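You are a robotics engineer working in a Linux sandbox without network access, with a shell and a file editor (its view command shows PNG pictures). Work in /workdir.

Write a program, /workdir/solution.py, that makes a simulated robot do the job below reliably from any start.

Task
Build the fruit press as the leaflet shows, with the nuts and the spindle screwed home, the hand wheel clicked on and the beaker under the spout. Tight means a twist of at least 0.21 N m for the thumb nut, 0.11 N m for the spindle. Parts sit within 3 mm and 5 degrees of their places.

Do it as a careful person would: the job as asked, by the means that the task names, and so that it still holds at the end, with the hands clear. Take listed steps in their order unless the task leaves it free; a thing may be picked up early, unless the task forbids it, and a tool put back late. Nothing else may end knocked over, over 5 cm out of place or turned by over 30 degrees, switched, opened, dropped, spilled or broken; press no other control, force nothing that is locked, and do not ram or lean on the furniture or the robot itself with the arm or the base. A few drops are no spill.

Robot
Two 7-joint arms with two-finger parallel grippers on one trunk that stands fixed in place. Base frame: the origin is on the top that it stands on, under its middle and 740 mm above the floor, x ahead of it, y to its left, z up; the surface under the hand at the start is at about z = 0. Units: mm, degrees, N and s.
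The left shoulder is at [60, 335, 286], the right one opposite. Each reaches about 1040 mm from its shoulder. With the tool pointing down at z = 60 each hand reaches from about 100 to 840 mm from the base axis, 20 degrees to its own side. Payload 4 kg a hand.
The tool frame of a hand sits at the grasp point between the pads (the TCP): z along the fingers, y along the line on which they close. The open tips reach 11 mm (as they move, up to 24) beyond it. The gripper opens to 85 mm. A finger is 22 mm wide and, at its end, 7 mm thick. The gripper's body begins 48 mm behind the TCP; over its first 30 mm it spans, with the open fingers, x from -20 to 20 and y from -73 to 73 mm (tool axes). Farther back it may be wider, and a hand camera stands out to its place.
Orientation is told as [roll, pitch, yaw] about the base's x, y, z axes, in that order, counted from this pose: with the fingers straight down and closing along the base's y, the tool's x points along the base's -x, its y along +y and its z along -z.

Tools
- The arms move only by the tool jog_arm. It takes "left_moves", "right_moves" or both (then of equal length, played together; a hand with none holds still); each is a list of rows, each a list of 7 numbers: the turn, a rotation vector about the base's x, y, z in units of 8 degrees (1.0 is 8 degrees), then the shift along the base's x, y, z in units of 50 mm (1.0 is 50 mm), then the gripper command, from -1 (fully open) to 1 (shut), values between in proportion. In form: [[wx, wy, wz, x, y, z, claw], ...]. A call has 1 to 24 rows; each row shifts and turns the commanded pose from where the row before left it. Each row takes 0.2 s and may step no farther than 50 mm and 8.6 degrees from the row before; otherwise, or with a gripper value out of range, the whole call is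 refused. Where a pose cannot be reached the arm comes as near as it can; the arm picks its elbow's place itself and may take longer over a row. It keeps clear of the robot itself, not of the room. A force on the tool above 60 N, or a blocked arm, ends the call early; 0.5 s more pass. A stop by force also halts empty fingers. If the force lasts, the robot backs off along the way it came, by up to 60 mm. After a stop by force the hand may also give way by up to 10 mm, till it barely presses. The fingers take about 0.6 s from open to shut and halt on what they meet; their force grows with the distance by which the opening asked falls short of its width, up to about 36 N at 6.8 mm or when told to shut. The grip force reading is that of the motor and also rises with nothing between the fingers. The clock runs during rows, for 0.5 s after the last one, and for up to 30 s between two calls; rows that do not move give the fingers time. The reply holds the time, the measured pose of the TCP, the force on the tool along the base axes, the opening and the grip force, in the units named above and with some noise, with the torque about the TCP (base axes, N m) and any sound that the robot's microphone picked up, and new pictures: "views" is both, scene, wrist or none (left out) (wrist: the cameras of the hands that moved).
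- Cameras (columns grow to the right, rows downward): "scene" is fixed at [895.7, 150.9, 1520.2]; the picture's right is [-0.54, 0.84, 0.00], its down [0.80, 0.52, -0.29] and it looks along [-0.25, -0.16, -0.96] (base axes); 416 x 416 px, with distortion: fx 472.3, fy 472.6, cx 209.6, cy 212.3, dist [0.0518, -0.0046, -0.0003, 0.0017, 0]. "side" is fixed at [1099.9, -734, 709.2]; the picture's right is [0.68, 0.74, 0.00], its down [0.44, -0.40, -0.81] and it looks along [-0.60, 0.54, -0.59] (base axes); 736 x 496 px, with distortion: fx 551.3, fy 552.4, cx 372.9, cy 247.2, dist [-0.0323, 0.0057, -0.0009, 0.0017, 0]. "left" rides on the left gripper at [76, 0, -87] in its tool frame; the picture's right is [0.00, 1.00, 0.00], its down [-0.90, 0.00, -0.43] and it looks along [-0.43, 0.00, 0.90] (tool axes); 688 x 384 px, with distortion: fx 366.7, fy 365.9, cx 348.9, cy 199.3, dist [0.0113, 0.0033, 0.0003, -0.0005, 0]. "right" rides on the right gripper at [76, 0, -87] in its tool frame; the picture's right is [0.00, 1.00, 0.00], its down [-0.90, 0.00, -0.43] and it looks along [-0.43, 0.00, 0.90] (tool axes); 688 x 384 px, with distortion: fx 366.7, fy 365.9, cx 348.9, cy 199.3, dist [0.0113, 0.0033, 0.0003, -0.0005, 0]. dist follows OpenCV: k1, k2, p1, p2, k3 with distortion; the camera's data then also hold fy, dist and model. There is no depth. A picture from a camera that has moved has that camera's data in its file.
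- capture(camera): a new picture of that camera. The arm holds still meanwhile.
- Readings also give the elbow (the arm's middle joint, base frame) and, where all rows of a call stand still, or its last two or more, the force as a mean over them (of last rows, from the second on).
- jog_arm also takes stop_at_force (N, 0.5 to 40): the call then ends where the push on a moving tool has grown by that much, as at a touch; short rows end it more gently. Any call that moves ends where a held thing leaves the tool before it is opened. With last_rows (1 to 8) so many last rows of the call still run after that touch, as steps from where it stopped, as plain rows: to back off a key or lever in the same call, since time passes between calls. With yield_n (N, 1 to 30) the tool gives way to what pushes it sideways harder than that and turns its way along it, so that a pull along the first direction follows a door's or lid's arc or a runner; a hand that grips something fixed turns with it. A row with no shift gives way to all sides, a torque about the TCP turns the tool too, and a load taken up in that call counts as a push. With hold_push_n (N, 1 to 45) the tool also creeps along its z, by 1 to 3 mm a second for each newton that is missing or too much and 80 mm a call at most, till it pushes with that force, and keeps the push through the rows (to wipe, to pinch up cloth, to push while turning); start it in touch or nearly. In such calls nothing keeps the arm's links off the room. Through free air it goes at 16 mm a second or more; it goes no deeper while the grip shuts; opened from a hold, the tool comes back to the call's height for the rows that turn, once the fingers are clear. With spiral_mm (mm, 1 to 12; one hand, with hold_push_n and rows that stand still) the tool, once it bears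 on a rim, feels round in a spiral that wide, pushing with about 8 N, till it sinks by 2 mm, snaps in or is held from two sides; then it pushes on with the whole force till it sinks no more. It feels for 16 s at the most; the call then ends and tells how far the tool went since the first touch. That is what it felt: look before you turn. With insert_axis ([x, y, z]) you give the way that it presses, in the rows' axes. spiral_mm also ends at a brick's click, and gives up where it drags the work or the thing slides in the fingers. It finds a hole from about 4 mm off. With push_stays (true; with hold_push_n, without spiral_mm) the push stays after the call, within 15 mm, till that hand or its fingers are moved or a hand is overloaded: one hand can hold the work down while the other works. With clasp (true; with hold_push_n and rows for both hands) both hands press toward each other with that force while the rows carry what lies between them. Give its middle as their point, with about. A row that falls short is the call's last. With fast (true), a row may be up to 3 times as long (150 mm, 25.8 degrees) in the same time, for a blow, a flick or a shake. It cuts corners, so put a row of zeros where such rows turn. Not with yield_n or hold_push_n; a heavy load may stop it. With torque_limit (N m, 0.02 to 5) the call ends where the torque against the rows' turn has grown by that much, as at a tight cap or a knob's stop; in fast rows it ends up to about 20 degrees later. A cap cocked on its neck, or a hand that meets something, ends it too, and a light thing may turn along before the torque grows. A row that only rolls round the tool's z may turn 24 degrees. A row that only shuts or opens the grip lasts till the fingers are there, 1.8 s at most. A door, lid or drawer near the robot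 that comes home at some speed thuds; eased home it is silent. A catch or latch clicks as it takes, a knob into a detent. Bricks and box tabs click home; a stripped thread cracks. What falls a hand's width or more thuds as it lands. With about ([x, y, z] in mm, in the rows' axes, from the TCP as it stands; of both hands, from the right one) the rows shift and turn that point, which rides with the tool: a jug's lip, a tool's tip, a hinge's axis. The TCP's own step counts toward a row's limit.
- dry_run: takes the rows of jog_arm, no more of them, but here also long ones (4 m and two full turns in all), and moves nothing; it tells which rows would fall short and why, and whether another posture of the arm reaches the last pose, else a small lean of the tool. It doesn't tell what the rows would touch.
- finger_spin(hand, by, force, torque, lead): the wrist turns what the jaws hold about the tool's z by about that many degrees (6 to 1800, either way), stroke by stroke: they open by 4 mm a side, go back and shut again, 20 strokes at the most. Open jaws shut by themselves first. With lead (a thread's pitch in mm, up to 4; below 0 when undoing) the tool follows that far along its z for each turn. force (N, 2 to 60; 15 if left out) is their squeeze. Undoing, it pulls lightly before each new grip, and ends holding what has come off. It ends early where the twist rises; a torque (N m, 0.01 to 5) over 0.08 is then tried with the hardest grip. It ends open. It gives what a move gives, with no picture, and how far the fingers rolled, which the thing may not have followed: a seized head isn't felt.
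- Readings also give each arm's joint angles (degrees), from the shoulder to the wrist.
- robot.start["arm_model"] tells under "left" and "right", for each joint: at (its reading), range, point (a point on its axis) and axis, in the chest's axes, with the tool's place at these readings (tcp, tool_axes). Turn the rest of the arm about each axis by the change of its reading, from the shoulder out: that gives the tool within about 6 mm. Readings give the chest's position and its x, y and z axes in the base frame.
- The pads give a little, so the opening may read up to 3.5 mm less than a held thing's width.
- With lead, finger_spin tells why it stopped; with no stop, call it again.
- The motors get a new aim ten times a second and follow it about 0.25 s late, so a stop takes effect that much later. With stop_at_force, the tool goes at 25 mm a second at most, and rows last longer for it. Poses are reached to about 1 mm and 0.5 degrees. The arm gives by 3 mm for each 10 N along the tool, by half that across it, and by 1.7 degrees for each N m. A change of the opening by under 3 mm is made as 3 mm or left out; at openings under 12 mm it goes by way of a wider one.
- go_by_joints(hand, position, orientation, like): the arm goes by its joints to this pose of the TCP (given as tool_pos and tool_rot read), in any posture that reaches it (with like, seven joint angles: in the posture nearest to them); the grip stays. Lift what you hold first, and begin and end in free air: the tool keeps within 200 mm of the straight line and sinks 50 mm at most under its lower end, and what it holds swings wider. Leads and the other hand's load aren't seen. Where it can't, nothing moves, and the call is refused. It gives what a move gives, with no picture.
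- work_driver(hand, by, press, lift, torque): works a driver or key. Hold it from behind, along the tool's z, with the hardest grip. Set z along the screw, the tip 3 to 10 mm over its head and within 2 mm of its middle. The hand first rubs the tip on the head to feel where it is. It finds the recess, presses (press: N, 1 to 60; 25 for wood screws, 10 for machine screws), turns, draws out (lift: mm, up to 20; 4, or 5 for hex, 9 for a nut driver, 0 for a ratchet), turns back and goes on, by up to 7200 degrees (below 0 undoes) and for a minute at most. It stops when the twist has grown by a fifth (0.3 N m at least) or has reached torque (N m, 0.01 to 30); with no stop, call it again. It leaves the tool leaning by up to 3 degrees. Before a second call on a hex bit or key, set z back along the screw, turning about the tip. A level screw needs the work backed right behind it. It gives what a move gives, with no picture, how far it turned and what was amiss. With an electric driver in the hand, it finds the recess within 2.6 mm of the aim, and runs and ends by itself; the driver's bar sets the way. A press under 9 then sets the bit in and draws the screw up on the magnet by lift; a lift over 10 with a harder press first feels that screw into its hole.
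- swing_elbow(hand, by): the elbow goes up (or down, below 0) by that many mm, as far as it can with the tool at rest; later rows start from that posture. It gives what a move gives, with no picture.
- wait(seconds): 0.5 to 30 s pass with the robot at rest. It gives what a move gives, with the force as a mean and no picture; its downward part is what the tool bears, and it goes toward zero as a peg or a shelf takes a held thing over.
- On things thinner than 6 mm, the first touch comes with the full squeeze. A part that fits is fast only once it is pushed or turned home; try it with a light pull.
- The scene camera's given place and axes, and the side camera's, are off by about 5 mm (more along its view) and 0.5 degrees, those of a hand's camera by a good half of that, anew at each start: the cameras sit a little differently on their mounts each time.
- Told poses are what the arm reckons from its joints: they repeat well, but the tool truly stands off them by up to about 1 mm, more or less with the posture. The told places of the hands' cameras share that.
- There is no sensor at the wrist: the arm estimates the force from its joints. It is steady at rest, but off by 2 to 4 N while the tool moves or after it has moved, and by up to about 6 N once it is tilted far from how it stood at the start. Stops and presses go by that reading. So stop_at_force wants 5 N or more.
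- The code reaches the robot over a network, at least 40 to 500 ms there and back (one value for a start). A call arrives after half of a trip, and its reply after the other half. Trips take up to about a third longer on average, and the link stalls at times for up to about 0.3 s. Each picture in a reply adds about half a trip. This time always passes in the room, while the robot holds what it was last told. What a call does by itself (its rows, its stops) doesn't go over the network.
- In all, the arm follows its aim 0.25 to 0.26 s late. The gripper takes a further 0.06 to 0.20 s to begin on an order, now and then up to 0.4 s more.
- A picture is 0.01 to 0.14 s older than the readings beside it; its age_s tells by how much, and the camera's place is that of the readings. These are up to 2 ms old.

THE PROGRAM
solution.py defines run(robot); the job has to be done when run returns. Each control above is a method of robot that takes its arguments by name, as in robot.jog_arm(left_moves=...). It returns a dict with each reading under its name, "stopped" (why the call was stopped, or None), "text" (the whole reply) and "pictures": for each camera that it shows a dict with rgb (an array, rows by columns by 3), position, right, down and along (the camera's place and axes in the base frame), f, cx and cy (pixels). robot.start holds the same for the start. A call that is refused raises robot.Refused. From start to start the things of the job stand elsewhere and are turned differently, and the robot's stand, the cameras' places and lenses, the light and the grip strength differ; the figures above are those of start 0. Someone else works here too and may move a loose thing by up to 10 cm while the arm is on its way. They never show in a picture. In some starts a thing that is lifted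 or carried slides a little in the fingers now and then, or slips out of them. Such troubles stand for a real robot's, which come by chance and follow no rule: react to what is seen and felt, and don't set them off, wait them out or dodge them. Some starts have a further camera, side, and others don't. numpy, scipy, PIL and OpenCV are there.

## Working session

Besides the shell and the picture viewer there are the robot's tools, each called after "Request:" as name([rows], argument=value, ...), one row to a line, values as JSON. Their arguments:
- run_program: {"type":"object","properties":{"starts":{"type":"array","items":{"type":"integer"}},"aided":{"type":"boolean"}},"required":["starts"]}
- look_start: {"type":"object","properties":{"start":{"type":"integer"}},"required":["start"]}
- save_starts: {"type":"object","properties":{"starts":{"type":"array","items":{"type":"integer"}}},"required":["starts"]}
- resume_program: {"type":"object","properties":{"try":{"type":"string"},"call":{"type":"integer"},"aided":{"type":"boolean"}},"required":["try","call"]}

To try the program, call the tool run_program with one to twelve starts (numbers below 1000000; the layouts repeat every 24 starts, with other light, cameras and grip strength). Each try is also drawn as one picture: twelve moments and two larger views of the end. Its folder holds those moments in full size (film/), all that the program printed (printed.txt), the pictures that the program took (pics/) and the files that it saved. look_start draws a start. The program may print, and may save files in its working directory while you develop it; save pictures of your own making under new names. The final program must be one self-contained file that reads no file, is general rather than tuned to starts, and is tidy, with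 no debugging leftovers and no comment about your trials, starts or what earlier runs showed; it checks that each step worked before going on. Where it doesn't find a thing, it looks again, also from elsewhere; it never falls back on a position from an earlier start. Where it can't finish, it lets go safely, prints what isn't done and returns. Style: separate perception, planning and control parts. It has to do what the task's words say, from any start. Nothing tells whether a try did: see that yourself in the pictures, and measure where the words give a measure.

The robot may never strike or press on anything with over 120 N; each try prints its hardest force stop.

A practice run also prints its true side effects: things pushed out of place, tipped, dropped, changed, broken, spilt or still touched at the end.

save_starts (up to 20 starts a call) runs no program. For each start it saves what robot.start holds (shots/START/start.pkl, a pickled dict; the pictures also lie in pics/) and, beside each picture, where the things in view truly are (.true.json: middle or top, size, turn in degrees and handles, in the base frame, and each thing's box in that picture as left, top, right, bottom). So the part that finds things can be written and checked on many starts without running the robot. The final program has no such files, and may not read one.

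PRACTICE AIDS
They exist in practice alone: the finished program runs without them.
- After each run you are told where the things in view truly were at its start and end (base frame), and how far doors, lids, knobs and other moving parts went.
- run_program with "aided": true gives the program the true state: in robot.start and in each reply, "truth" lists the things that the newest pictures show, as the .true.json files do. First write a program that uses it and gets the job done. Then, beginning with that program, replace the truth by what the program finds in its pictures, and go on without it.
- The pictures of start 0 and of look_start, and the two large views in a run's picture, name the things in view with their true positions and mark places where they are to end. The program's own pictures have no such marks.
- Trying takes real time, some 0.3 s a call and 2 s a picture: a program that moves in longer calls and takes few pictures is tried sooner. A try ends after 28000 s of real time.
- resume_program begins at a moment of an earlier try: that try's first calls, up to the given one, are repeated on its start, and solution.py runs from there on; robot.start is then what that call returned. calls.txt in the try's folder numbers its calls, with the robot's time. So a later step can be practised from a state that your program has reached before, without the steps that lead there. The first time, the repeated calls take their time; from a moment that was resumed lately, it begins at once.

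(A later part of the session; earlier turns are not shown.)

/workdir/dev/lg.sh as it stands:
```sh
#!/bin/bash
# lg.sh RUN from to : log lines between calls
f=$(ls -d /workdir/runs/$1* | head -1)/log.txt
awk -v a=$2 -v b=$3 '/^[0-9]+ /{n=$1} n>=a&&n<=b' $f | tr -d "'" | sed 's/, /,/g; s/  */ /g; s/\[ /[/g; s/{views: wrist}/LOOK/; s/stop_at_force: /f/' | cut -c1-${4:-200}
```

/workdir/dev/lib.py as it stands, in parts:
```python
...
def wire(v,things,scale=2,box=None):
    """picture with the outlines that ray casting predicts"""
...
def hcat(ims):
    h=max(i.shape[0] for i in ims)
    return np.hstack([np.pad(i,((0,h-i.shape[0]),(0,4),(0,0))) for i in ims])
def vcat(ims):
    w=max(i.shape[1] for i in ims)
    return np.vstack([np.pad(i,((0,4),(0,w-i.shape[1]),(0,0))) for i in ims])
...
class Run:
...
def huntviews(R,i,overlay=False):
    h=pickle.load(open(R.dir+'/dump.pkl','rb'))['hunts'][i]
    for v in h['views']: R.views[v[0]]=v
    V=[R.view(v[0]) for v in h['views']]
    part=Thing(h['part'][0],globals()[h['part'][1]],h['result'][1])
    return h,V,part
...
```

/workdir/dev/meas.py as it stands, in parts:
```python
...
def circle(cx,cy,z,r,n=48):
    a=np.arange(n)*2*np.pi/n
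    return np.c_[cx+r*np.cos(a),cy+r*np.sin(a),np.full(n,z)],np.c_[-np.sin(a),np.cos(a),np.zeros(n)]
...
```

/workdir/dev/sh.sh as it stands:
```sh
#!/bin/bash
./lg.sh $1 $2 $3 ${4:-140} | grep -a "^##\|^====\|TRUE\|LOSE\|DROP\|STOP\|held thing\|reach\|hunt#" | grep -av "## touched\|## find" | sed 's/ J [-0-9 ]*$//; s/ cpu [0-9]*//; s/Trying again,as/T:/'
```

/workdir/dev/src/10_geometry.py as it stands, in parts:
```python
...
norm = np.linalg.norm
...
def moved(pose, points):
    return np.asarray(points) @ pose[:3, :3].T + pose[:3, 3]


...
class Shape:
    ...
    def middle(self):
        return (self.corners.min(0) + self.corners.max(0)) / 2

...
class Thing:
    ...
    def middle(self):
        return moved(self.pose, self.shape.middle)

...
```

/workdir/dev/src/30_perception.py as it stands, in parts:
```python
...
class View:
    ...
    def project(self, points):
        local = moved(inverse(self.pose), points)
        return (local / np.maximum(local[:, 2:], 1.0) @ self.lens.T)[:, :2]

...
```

```bash
cd /workdir/dev; ./lg.sh 015_start53 28 56 170 | grep -a "fit#\|TRUE\|hunt\|LOSE\|DROP" | cut -c1-130 | head -60; cat > t45.py <<'EOF'
from lib import *
R=Run(sys.argv[1]); ims=[]
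for i in sys.argv[2:]:
    h,V,part=huntviews(R,int(i)); K=[Thing(n,globals()[sh],p) for n,sh,p in h['known']]
    row=[]
    for v in V[:4]:
        c=v.project(part.middle[None])[0]; x0,y0=np.clip(c-[110,90],0,[688-220,384-180]).astype(int)
        im=wire(v,[k for k in K if norm(k.middle-part.middle)<250]+[part],1,(x0,y0,x0+220,y0+180))
        for p in v.project(moved(part.pose,part.shape.corners)): cv2.circle(im,(int(p[0]-x0),int(p[1]-y0)),1,(0,0,255),-1)
        row.append(cv2.resize(im,None,fx=1.55,fy=1.55,interpolation=cv2.INTER_CUBIC))
    ims.append(hcat(row))
cv2.imwrite('/tmp/a.png',vcat(ims))
EOF
OMP_NUM_THREADS=1 python3 t45.py 015_start53 0 1 2
```

```text
 fit#61 v29 rackx9 sup 0.80 ext 859 d[0. -0.1 0. ] [0. 0. 0.] -> [706.1 50.5 0. ] -7.7 mid[706.1 50.5 9.5]
 fit#62 v29 stavex1 sup 0.82 ext 87 d[-0. 0. -0.] [0. -0. 0.1] -> [723.5 -30.5 6. ] -7.6 mid[723.2 -30.5 56.9]
DROP stave [637.8 54.6 128. ]
 LOSE stave [638.6 52.7 178.8]
 TRUE stave [682.0,6.0,67.0] yaw -109.0 tilt 27
 TRUE stave [666.0,31.0,58.0] yaw -97.0 tilt 11
 hunt#0
## hunt stave 61 [688. 131. 56.] 0
 LOSE stave [688.5 131.3 56.1]
 hunt#1
## hunt stave 72 [744. 124. 56.] 0
 fit#63 v51 rackx8 sup 0.76 ext 629 d[-1. -0.1 0. ] [0. 0. -0.] -> [705.1 50.5 0. ] -7.8 mid[705.1 50.5 9.5]
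 fit#64 v51 brass hoopx1 sup 0.81 ext 195 d[0.3 -2.9 0. ] [0. 0. -0.2] -> [502.5 37. 0. ] 169.8 mid[502.5 37. 7.9]
 fit#65 v55 plungerx1 sup 0.83 ext 99 d[-0. 1.6 0. ] [0. 0. 0.] -> [500.3 -120.3 0. ] 0.0 mid[500.3 -120.3 51. ]
 fit#66 v53 beakerx1 sup 0.83 ext 76 d[0.8 0.8 0. ] [0. 0. 0.] -> [748.2 278.5 0. ] 0.0 mid[748.2 278.5 23.6]
 fit#67 v53 nutx1 sup 0.73 ext 51 d[1.9 0.7 0. ] [0. 0. 0.] -> [654.6 330.8 0. ] 0.0 mid[654.6 330.8 12. ]
 fit#68 v53 nutx1 sup 0.72 ext 64 d[2.2 0. 0. ] [0. 0. 0.] -> [658.7 428.4 0. ] 0.0 mid[658.7 428.4 12. ]
 fit#69 v49 stavex1 sup 0.72 ext 247 d[0. 0.1 -0.4] [-0.3 0.1 -0.1] -> [666.8 -23.1 5.6] -7.9 mid[666.8 -22.8 56.5]
 fit#70 v49 stavex1 sup 0.42 ext 235 d[-1.9 -0.3 -0.1] [0. -0.7 -0.5] -> [672.6 28.4 5.9] -8.3 mid[671.9 28.5 56.8]
 LOSE stave [673.8 28.6 56.9]
 fit#71 v49 stavex1 sup 0.82 ext 237 d[0.2 -0.2 -0.3] [-0.1 0.1 0.3] -> [681. 79.8 5.7] -7.5 mid[680.9 79.9 56.6]
 fit#72 v49 stavex1 sup 0.82 ext 256 d[0.2 -0.1 -0.6] [-0. -0.1 0.2] -> [688.2 131.5 5.4] -7.5 mid[688. 131.5 56.3]
 fit#73 v49 stavex1 sup 0.82 ext 230 d[0.2 0.1 -1.2] [0.1 0.1 0.6] -> [729.4 21.2 4.8] -7.2 mid[729.4 21.1 55.7]
 fit#74 v49 stavex1 sup 0.83 ext 233 d[0.2 0. -0.7] [0.1 0.2 0.4] -> [736.4 72.6 5.3] -7.4 mid[736.4 72.5 56.2]
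 fit#75 v49 stavex1 sup 0.83 ext 221 d[0.3 -0.1 -0.7] [-0. 0.1 0. ] -> [743.6 123.9 5.3] -7.7 mid[743.6 124. 56.2]
 hunt#2
## hunt stave 53 [729. 21. 56.] 0
```

View /tmp/a.png

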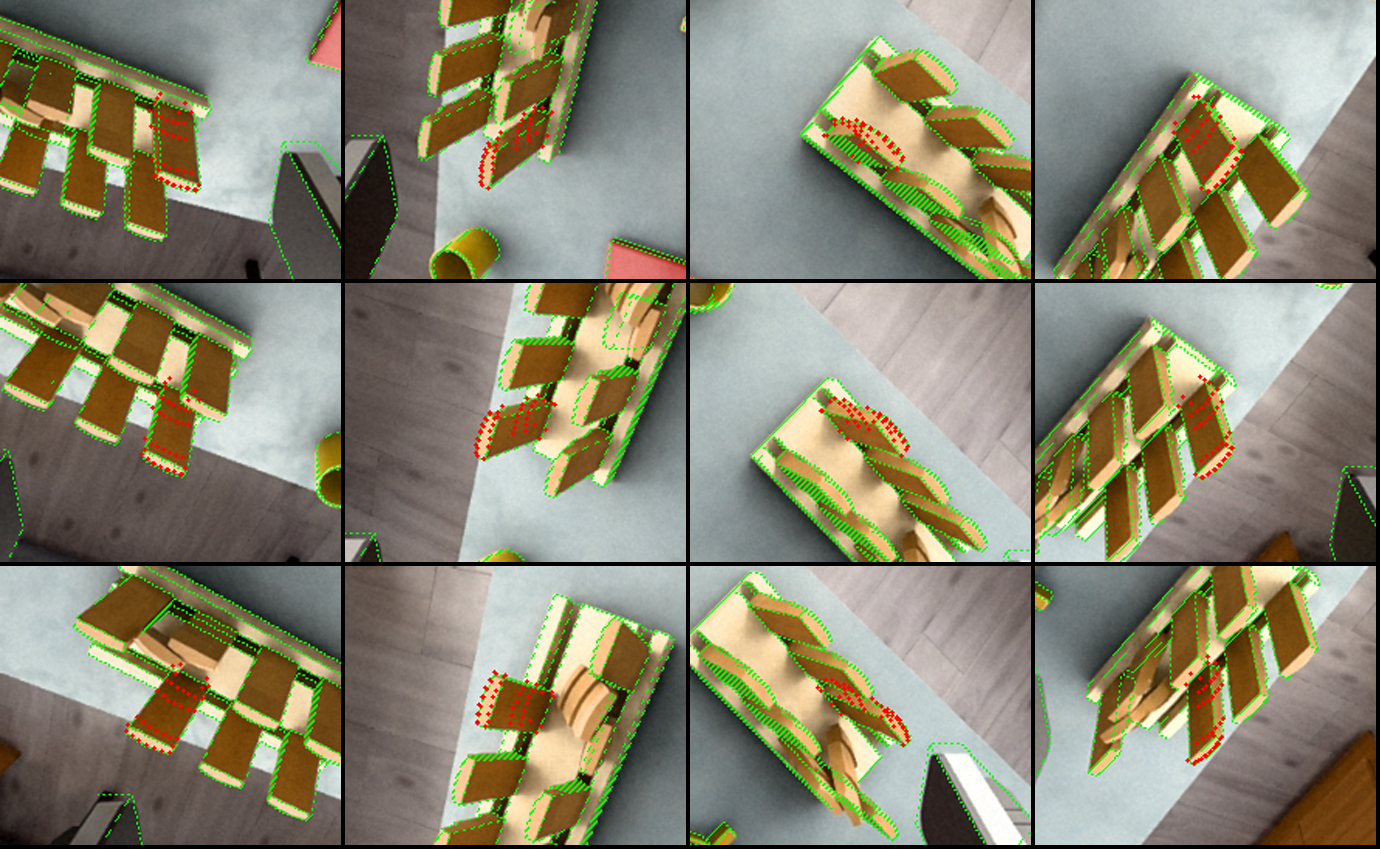

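```bash
cd /workdir/dev; ./lg.sh 015_start53 200 218 150 | grep -a "fit#\|TRUE\|grip\|STOP\|touch" | cut -c1-130; ./lg.sh 015_start55 340 364 150 | grep -a "fit#\|TRUE\|grip\|STOP\|touch\|PLAN" | cut -c1-130;  ./lg.sh 015_start53 336 400 150 | grep -a "fit#\|TRUE\|grip\|STOP\|touch\|PLAN\|hunt" | cut -c1-130 | head -50
```

```text
 fit#153 v201 stavex1 sup 0.60 ext 117 d[4.8 2.3 0. ] [0. 0. 0.5] -> [713.5 -3.2 20.2] -22.3 mid[692.2 5.4 65.6]
 fit#154 v203 stavex1 sup 0.63 ext 132 d[0.1 -0.1 0. ] [0. 0. -0.1] -> [713.5 -3.3 20.2] -22.4 mid[692.2 5.4 65.6]
## grip stave 31.6
 TRUE stave [689.0,-24.0,76.0] yaw 79.0 tilt 20
 fit#155 v209 stavex1 sup 0.26 ext 125 d[2.8 0.1 -0.2] [-0.3 -0.6 -0. ] -> [667.5 -20.5 38. ] 169.2 mid[667.2 -20.8 88.9]
 fit#156 v209 stavex1 sup 0.25 ext 129 d[2.2 0.2 0.3] [-0.3 3.1 -0. ] -> [662.6 -19.5 38. ] 169.2 mid[665.6 -20.3 88.8]
 fit#157 v209 rackx1 sup 0.89 ext 595 d[1.4 0.8 0. ] [0. 0. 0.2] -> [714.3 49.1 0. ] -10.9 mid[714.3 49.1 9.5]
214 t677 r jog12 {f7} p[670.0,-25.2,100.6] r[-0.8,-6.1,-10.9] F[-0.2,-1.8,-2.2] w31.6 STOP8: force J 17 63 -36 48 38 73 124
## touched True -1.4
 TRUE stave [681.0,-36.0,27.0] yaw 88.0 tilt 94
 TRUE stave [686.0,27.0,57.0] yaw -100.0 tilt 0
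 fit#158 v218 stavex1 sup 0.27 ext 122 d[0.6 1.7 0.4] [-0.3 -1.9 0.7] -> [669.6 -23.2 6.4] 169.8 mid[671.3 -23.8 57.3]
 fit#206 v341 stavex1 sup 0.50 ext 131 d[-2.5 0.2 0. ] [0. 0. -0.3] -> [500.8 185.3 88.2] -92.6 mid[498.3 192.4 138.5]
## grip stave 33.3
 TRUE stave [676.0,75.0,90.0] yaw -97.0 tilt 2
 fit#207 v348 stavex1 sup 0.54 ext 124 d[-1.7 0.6 0.6] [0.3 2.3 1. ] -> [676.5 74.9 37.9] 3.4 mid[674.3 74.8 88.8]
 fit#208 v348 rackx2 sup 0.89 ext 459 d[0.3 -0.2 0. ] [0. 0. -0.1] -> [710.1 0.1 0. ] 4.4 mid[710.1 0.1 9.5]
350 t841 l jog11 {f7} p[676.5,75.8,107.1] r[-0.2,-10.2,-174.6] F[0.6,-0.7,2.3] w33.3 STOP7: force J 28 75 58 18 -58 105 -18
## touched True 12.2
351 t843 l jog9 {f13} p[677.1,76.1,107.1] r[-0.2,-10.1,-174.6] F[0.3,-1.8,2.4] w32.6 STOP6: force J 28 75 58 18 -58 105 -18
 TRUE stave [678.0,76.0,90.0] yaw -95.0 tilt 2
 fit#209 v355 stavex1 sup 0.54 ext 127 d[-0.6 0.1 1.1] [0.5 1.3 1.5] -> [677. 76.6 37.3] 3.2 mid[675.8 76.1 88.2]
 fit#210 v355 rackx2 sup 0.87 ext 445 d[0.2 0.1 0. ] [0. 0. -0.] -> [710.3 0.2 0. ] 4.4 mid[710.3 0.2 9.5]
357 t852 l jog11 {f7} p[677.3,76.7,107.4] r[0.0,-11.7,-173.0] F[1.4,-1.0,1.7] w32.6 STOP8: force J 24 77 62 10 -65 109 -24
## touched True 11.7
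358 t854 l jog9 {f13} p[678.3,77.0,107.4] r[0.4,-11.4,-173.0] F[-1.0,-2.2,1.4] w32.6 STOP6: force J 25 77 62 13 -65 108 -22
 TRUE stave [682.0,-89.0,57.0] yaw 96.0 tilt 0
 TRUE stave [676.0,-38.0,57.0] yaw -84.0 tilt 0
 TRUE stave [667.0,56.0,57.0] yaw -84.0 tilt 0
 fit#211 v363 stavex1 sup 0.14 ext 113 d[-0.8 -1.6 0.5] [1.5 1.1 -0.3] -> [674.6 75.4 6.5] 4.1 mid[675.6 74.1 57.4]
 TRUE stave [441.0,294.0,127.0] yaw 44.0 tilt 0
 fit#230 v337 stavex1 sup 0.78 ext 73 d[0.6 0.2 -0.6] [-0.2 0. -0.2] -> [442. 293.6 75.4] 134.4 mid[441.9 293.4 126.3]
## PLAN stave left 1.27 32 1.14 rack
 fit#231 v339 stavex1 sup 0.43 ext 105 d[5.1 -3.5 -0. ] [0. 0. -7.6] -> [703.8 21.8 6.7] -10.5 mid[694.2 23.8 56.7]
 fit#232 v341 stavex1 sup 0.40 ext 116 d[-0.3 0.2 0. ] [0. 0. 0.2] -> [703.5 22.1 6.7] -10.3 mid[694. 24.1 56.7]
 hunt#10
## hunt stave 114 [686. 26. 56.] 0
 fit#233 v348 rackx1 sup 0.90 ext 378 d[-1.2 0.2 0. ] [0. 0. -0.] -> [718.3 45.9 0. ] -10.3 mid[718.3 45.9 9.5]
 fit#234 v346 brass hoopx1 sup 0.77 ext 159 d[1.1 -0.8 -0. ] [0. 0. -0.1] -> [503.3 37. -0. ] 169.9 mid[503.3 37. 7.9]
 fit#235 v346 plungerx1 sup 0.75 ext 136 d[-2.2 0.9 0. ] [0. 0. 0.] -> [501.1 -118.6 0. ] 0.0 mid[501.1 -118.6 51. ]
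 fit#236 v344 beakerx1 sup 0.79 ext 41 d[-0.7 -1.2 0. ] [0. 0. 0.] -> [748.5 277.3 0. ] 0.0 mid[748.5 277.3 23.6]
 fit#237 v344 nutx1 sup 0.79 ext 51 d[-0.3 0.5 0. ] [0. 0. 0.] -> [655. 330.2 0. ] 0.0 mid[655. 330.2 12. ]
 fit#238 v344 stavex1 sup 0.00 ext 0 d[0. 0. 0.] [0. 0. 0.] -> [427.3 257.3 76. ] 179.6 mid[427.4 257.3 126.9]
 fit#239 v344 stavex1 sup 0.00 ext 0 d[0. 0. 0.] [0. 0. 0.] -> [514.6 292.7 76. ] 44.6 mid[514.5 292.6 126.9]
 fit#240 v344 stavex1 sup 0.77 ext 75 d[-0.6 1.4 0.5] [0.2 0.2 -0. ] -> [514.7 222.1 76.5] -45.4 mid[514.6 222. 127.4]
 fit#241 v344 stavex1 sup 0.66 ext 31 d[0.5 1.4 0.4] [0.6 -0. 1.3] -> [529.8 258.4 76.4] 0.8 mid[529.7 257.9 127.3]
 fit#242 v344 stavex1 sup 0.89 ext 21 d[-0.9 1. 0.7] [0.2 0.7 -0.5] -> [479.1 207.5 76.7] -90.9 mid[478.9 206.9 127.6]
 fit#243 v344 stavex1 sup 0.00 ext 0 d[0. 0. 0.] [0. 0. 0.] -> [478.7 307.9 76. ] 89.6 mid[478.7 307.8 126.9]
 fit#244 v344 stavex1 sup 0.00 ext 0 d[0. 0. 0.] [0. 0. 0.] -> [442.5 293.2 76. ] 134.6 mid[442.6 293.1 126.9]
## PLAN stave left 1.57 10 0.4 base
 fit#245 v352 stavex1 sup 0.85 ext 101 d[0.6 -0.2 0. ] [0. 0. -0.7] -> [686.4 26.1 4.6] -10.6 mid[686.4 25.9 55.5]
 fit#246 v354 stavex1 sup 0.84 ext 113 d[0. -0.1 0. ] [0. 0. 0.1] -> [686.4 26. 4.6] -10.4 mid[686.4 25.8 55.5]
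## grip stave 10.1
 TRUE stave [443.0,222.0,242.0] yaw 135.0 tilt 0
 fit#247 v360 stavex1 sup 0.75 ext 86 d[0.4 0.3 -0.5] [-0. -0.4 0.5] -> [442. 221.7 189.8] -136.1 mid[442.3 221.5 240.7]
 fit#248 v360 basex8 sup 0.67 ext 952 d[-0.9 0.2 -0. ] [0. 0. -0.1] -> [477.4 257.2 -0. ] -0.5 mid[507.3 256.9 123.5]
## touched False -0.8
 TRUE stave [441.0,222.0,127.0] yaw 135.0 tilt 0
 fit#249 v366 stavex1 sup 0.78 ext 68 d[0.2 1. -0.4] [-0.5 -0.1 0.4] -> [441.2 220.8 75.6] -135.1 mid[441.7 220.7 126.5]
## PLAN black hoop left 3.06 12 0.4 base
 fit#250 v368 black hoopx1 sup 0.69 ext 144 d[0.8 0.1 0. ] [0. 0. -0.3] -> [503.5 469.6 0. ] -5.2 mid[503.5 469.6 7.6]
 fit#251 v370 black hoopx1 sup 0.76 ext 134 d[-0.5 -0. -0. ] [0. 0. -0.1] -> [503.1 469.6 -0. ] -5.4 mid[503.1 469.6 7.6]
## grip black hoop 12.1
 TRUE black hoop [477.0,258.0,218.0] yaw 90.0 tilt 0
 fit#252 v376 black hoopx1 sup 0.74 ext 101 d[0.7 0.2 -0.8] [-0.1 -0.2 0.5] -> [477.8 256.6 210.2] -0.9 mid[477.8 256.6 217.8]
 fit#253 v376 basex9 sup 0.64 ext 756 d[0.2 -0.3 0. ] [0. 0. 0.] -> [477.6 256.8 0. ] -0.5 mid[507.5 256.6 123.5]
379 t1172 l jog5 {f7} p[399.3,257.5,138.5] r[0.0,6.2,179.9] F[-1.0,0.0,0.8] w12.1 STOP5: force J 50 20 47 126 -24 36 13
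## touched True 1.0
 TRUE black hoop [477.0,257.0,118.0] yaw 90.0 tilt 0
 fit#254 v383 black hoopx1 sup 0.83 ext 38 d[-0.6 -0.6 0.3] [-0.1 0.4 0.2] -> [477. 256.3 110.3] -0.3 mid[477. 256.3 117.9]
## PLAN brass hoop left 2.6 12 0.4 base
 fit#255 v385 brass hoopx1 sup 0.77 ext 151 d[-0.1 -2. -0. ] [0. 0. 0.1] -> [502.8 35.1 -0. ] -10.0 mid[502.8 35.1 7.9]
 fit#256 v387 brass hoopx1 sup 0.71 ext 136 d[0.2 0.4 0. ] [0. 0. -0.6] -> [503.1 35.4 0. ] -10.6 mid[503.1 35.4 7.9]
## grip brass hoop 12.1
391 t1192 l jog24 p[429.2,48.5,130.8] r[0.0,6.1,169.4] F[-1.5,-0.4,-0.1] w0.0 STOP5: the held thing left the tool J 65 33 38 105 -
 TRUE brass hoop [494.0,35.0,8.0] yaw 80.0 tilt 0
```

```bash
cd /workdir/dev; ./lg.sh 015_start52 535 700 170 | grep -a "^##\|^====\|TRUE\|LOSE\|STOP\|fin0\|fit#.*\(spindle\|block\)" | sed 's/ J [-0-9 ]*$//; s/ cpu [0-9]*//; s/Trying again,as/T:/; s/{by: //; s/,lead.*torque: / /; s/ r\[.*\] w/ w/' | cut -c1-150 | head -90
```

```text
 TRUE thumb nut [672.0,563.0,12.0] yaw 20.0 tilt 0
## seated nut True [-0.4 0.4 0. ] [-0.1 0.1 -0. ]
==== step 13 nut TRANSFER at call 535
## PLAN nut left 0.0 29.5 0.0 base
## grip nut 29.5
 TRUE thumb nut [539.0,374.0,292.0] yaw 3.0 tilt 0
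## touched False -0.1
549 t2315 l fin0 480 0.3} p[538.8,373.7,271.1] w44.4 fingers rolled: 480.0 | strokes: 4
551 t2376 l fin0 1800 0.3} p[538.7,373.6,267.8] w44.4 fingers rolled: 800.0 | strokes: 5
552 t2436 l fin0 1800 0.3} p[539.3,373.9,264.7] w44.0 fingers rolled: 720.0 | strokes: 5
553 t2463 l fin0 1800 0.3} p[538.9,373.7,265.2] w44.0 the twist at the wrist rose to the torque asked
554 t2470 l fin0 40 0.7} p[539.1,373.6,265.2] w43.3 fingers rolled: 40.0 | strokes: 1
## T: the left arm does not get to where it is sent.
==== step 13 nut TRANSFER at call 557
## PLAN nut left 0.01 29.5 0.0 base
 TRUE thumb nut [539.0,374.0,247.0] yaw -22.0 tilt 0
565 t2572 l fin0 -1800 1.0499999999999998} p[538.4,373.7,267.2] w44.0 fingers rolled: -920.0 | str
566 t2641 l fin0 -1800 1.0499999999999998} p[539.1,374.0,269.8] w44.0 fingers rolled: -720.0 | str
567 t2708 l fin0 -1800 1.0499999999999998} p[538.2,373.2,276.6] w29.3 it has come off its thread an
## grip nut 29.3
 TRUE thumb nut [539.0,373.0,291.0] yaw 178.0 tilt 1
575 t2732 l jog6 {f7} p[538.7,373.6,272.1] w29.3 STOP6: force
## touched True 0.4
576 t2775 l fin0 480 0.3} p[539.2,374.1,271.4] w44.0 fingers rolled: 480.0 | strokes: 4
578 t2838 l fin0 1800 0.3} p[538.8,373.7,267.3] w44.0 fingers rolled: 830.0 | strokes: 6
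579 t2918 l fin0 1800 0.3} p[538.5,372.9,263.3] w43.3 the twist at the wrist rose to the torque asked
580 t2925 l fin0 40 0.7} p[538.4,372.8,262.8] w44.0 fingers rolled: 40.0 | strokes: 1
 TRUE thumb nut [539.0,374.0,247.0] yaw 153.0 tilt 0
## seated nut True [0.7 0.1 0.4] [-0.4 -0.4 -0. ]
==== step 14 spindle TRANSFER at call 584
## PLAN spindle left 0.35 28 0.0 base
 fit#341 v586 blockx2 sup 0.39 ext 293 d[-0.7 -0. 0. ] [0. 0. 0.6] -> [435.5 605.5 0. ] 77.0 mid[435.5 605.5 23.6]
 LOSE block [435.7 606.2 23.6]
## T: the block is not where it should be.
==== step 14 spindle SEARCH block False at call 586
 fit#345 v588 blockx2 sup 0.10 ext 108 d[3.4 -0.9 0. ] [0. 0. 2.2] -> [316.2 -178.7 0. ] 71.0 mid[316.2 -178.7 23.6]
 fit#346 v588 blockx2 sup 0.09 ext 131 d[-3.7 -1.2 0. ] [0. 0. 0.9] -> [815.3 354.7 0. ] 90.3 mid[815.3 354.7 23.6]
 fit#347 v588 blockx2 sup 0.14 ext 137 d[0.4 -1. 0. ] [0. 0. 0.6] -> [815.1 173.9 0. ] 90.0 mid[815.1 173.9 23.6]
 fit#348 v590 blockx2 sup 0.40 ext 110 d[2.6 -0.7 0. ] [0. 0. 0.9] -> [435.4 605.8 0. ] 76.6 mid[435.4 605.8 23.6]
 fit#349 v590 blockx2 sup 0.20 ext 103 d[1.5 -0.5 0. ] [0. 0. 0.2] -> [457.5 599.8 0. ] 75.9 mid[457.5 599.8 23.6]
 fit#350 v590 blockx2 sup 0.18 ext 102 d[1.7 -7.5 0. ] [0. 0. 1.] -> [414.3 610.7 0. ] 76.7 mid[414.3 610.7 23.6]
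## find block 0.48 [435. 606.]
 fit#354 v588 blockx2 sup 0.10 ext 108 d[3.4 -0.9 0. ] [0. 0. 2.2] -> [316.2 -178.7 0. ] 71.0 mid[316.2 -178.7 23.6]
 fit#355 v588 blockx2 sup 0.09 ext 131 d[-3.7 -1.2 0. ] [0. 0. 0.9] -> [815.3 354.7 0. ] 90.3 mid[815.3 354.7 23.6]
 fit#356 v588 blockx2 sup 0.14 ext 137 d[0.4 -1. 0. ] [0. 0. 0.6] -> [815.1 173.9 0. ] 90.0 mid[815.1 173.9 23.6]
 fit#357 v590 blockx2 sup 0.40 ext 110 d[2.6 -0.7 0. ] [0. 0. 0.9] -> [435.4 605.8 0. ] 76.6 mid[435.4 605.8 23.6]
 fit#358 v590 blockx2 sup 0.20 ext 103 d[1.5 -0.5 0. ] [0. 0. 0.2] -> [457.5 599.8 0. ] 75.9 mid[457.5 599.8 23.6]
 fit#359 v590 blockx2 sup 0.18 ext 102 d[1.7 -7.5 0. ] [0. 0. 1.] -> [414.3 610.7 0. ] 76.7 mid[414.3 610.7 23.6]
 fit#360 v592 blockx2 sup 0.21 ext 104 d[-4.8 -1.7 0. ] [0. 0. -1.3] -> [644.3 334.3 0. ] -1.3 mid[644.3 334.3 23.6]
 fit#361 v592 blockx2 sup 0.05 ext 125 d[-1.6 -2.6 0. ] [0. 0. 2.] -> [606.7 -3.2 0. ] 91.5 mid[606.7 -3.2 23.6]
 fit#362 v592 blockx2 sup 0.08 ext 113 d[-0. 2.4 0. ] [0. 0. 7.8] -> [769.2 -21.5 0. ] 97.3 mid[769.2 -21.5 23.6]
## find block 0.48 [435. 606.]
 fit#366 v588 blockx2 sup 0.10 ext 108 d[3.4 -0.9 0. ] [0. 0. 2.2] -> [316.2 -178.7 0. ] 71.0 mid[316.2 -178.7 23.6]
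 fit#367 v588 blockx2 sup 0.09 ext 131 d[-3.7 -1.2 0. ] [0. 0. 0.9] -> [815.3 354.7 0. ] 90.3 mid[815.3 354.7 23.6]
 fit#368 v588 blockx2 sup 0.14 ext 137 d[0.4 -1. 0. ] [0. 0. 0.6] -> [815.1 173.9 0. ] 90.0 mid[815.1 173.9 23.6]
 fit#369 v590 blockx2 sup 0.40 ext 110 d[2.6 -0.7 0. ] [0. 0. 0.9] -> [435.4 605.8 0. ] 76.6 mid[435.4 605.8 23.6]
 fit#370 v590 blockx2 sup 0.20 ext 103 d[1.5 -0.5 0. ] [0. 0. 0.2] -> [457.5 599.8 0. ] 75.9 mid[457.5 599.8 23.6]
 fit#371 v590 blockx2 sup 0.18 ext 102 d[1.7 -7.5 0. ] [0. 0. 1.] -> [414.3 610.7 0. ] 76.7 mid[414.3 610.7 23.6]
 fit#372 v592 blockx2 sup 0.21 ext 104 d[-4.8 -1.7 0. ] [0. 0. -1.3] -> [644.3 334.3 0. ] -1.3 mid[644.3 334.3 23.6]
 fit#373 v592 blockx2 sup 0.05 ext 125 d[-1.6 -2.6 0. ] [0. 0. 2.] -> [606.7 -3.2 0. ] 91.5 mid[606.7 -3.2 23.6]
 fit#374 v592 blockx2 sup 0.08 ext 113 d[-0. 2.4 0. ] [0. 0. 7.8] -> [769.2 -21.5 0. ] 97.3 mid[769.2 -21.5 23.6]
 fit#375 v594 blockx2 sup 0.50 ext 126 d[-0.5 0.9 0. ] [0. 0. 1.1] -> [435.6 605.7 0. ] 76.8 mid[435.6 605.7 23.6]
 fit#376 v594 blockx2 sup 0.22 ext 126 d[-2. 0.1 -0. ] [0. 0. -6.1] -> [438.8 619. 0. ] 76.5 mid[438.8 619. 23.7]
 fit#377 v594 blockx2 sup 0.18 ext 126 d[-0.8 0.5 0. ] [0. 0. 1.3] -> [415.9 610.4 0. ] 77.0 mid[415.9 610.4 23.6]
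## find block 0.56 [436. 606.]
==== step 14 spindle TRANSFER at call 594
## PLAN spindle left 0.35 28 0.0 base
 fit#378 v596 blockx2 sup 0.40 ext 293 d[-0.1 -0. 0. ] [0. 0. 0.3] -> [435.6 605.6 0. ] 77.1 mid[435.6 605.6 23.6]
 LOSE block [435.6 605.7 23.6]
## T: the block is not where it should be.
==== step 14 spindle SEARCH block False at call 596
 fit#382 v598 blockx2 sup 0.06 ext 108 d[2. 0.5 0. ] [0. 0. -4.2] -> [316.3 -176.9 0. ] 80.7 mid[316.3 -176.9 23.6]
 fit#383 v598 blockx2 sup 0.06 ext 98 d[3.8 0.4 0. ] [0. 0. -1.2] -> [314. -190.2 0. ] 83.8 mid[314. -190.2 23.6]
 fit#384 v598 blockx2 sup 0.06 ext 105 d[-0.9 4.8 0. ] [0. 0. -0.1] -> [319.7 -144.6 0. ] 56.5 mid[319.7 -144.6 23.6]
 fit#385 v600 blockx2 sup 0.40 ext 105 d[0.1 -1.3 0. ] [0. 0. -1.4] -> [435.4 605.8 0. ] 76.5 mid[435.4 605.8 23.6]
 fit#386 v600 blockx2 sup 0.20 ext 103 d[1.4 -0.5 0. ] [0. 0. -2.] -> [457.4 599.8 0. ] 75.9 mid[457.4 599.8 23.6]
 fit#387 v600 blockx2 sup 0.14 ext 112 d[2.1 -1.3 0. ] [0. 0. 5.] -> [431.1 590. 0. ] 75.9 mid[431.1 590. 23.6]
## find block 0.49 [435. 606.]
 fit#391 v598 blockx2 sup 0.06 ext 108 d[2. 0.5 0. ] [0. 0. -4.2] -> [316.3 -176.9 0. ] 80.7 mid[316.3 -176.9 23.6]
 fit#392 v598 blockx2 sup 0.06 ext 98 d[3.8 0.4 0. ] [0. 0. -1.2] -> [314. -190.2 0. ] 83.8 mid[314. -190.2 23.6]
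 fit#393 v598 blockx2 sup 0.06 ext 105 d[-0.9 4.8 0. ] [0. 0. -0.1] -> [319.7 -144.6 0. ] 56.5 mid[319.7 -144.6 23.6]
 fit#394 v600 blockx2 sup 0.40 ext 105 d[0.1 -1.3 0. ] [0. 0. -1.4] -> [435.4 605.8 0. ] 76.5 mid[435.4 605.8 23.6]
 fit#395 v600 blockx2 sup 0.20 ext 103 d[1.4 -0.5 0. ] [0. 0. -2.] -> [457.4 599.8 0. ] 75.9 mid[457.4 599.8 23.6]
 fit#396 v600 blockx2 sup 0.14 ext 112 d[2.1 -1.3 0. ] [0. 0. 5.] -> [431.1 590. 0. ] 75.9 mid[431.1 590. 23.6]
 fit#397 v602 blockx2 sup 0.21 ext 104 d[-4.9 -6.7 0. ] [0. 0. -1.5] -> [644.2 334.3 0. ] -1.5 mid[644.2 334.3 23.6]
 fit#398 v602 blockx2 sup 0.06 ext 125 d[1.7 -0.7 0. ] [0. 0. 2.8] -> [608.4 -4.3 0. ] 17.0 mid[608.4 -4.3 23.6]
 fit#399 v602 blockx2 sup 0.04 ext 133 d[-1.1 -1.9 0. ] [0. 0. 1.] -> [615.9 -67.8 0. ] 86.0 mid[615.9 -67.8 23.6]
## find block 0.49 [435. 606.]
 fit#403 v598 blockx2 sup 0.06 ext 108 d[2. 0.5 0. ] [0. 0. -4.2] -> [316.3 -176.9 0. ] 80.7 mid[316.3 -176.9 23.6]
 fit#404 v598 blockx2 sup 0.06 ext 98 d[3.8 0.4 0. ] [0. 0. -1.2] -> [314. -190.2 0. ] 83.8 mid[314. -190.2 23.6]
```

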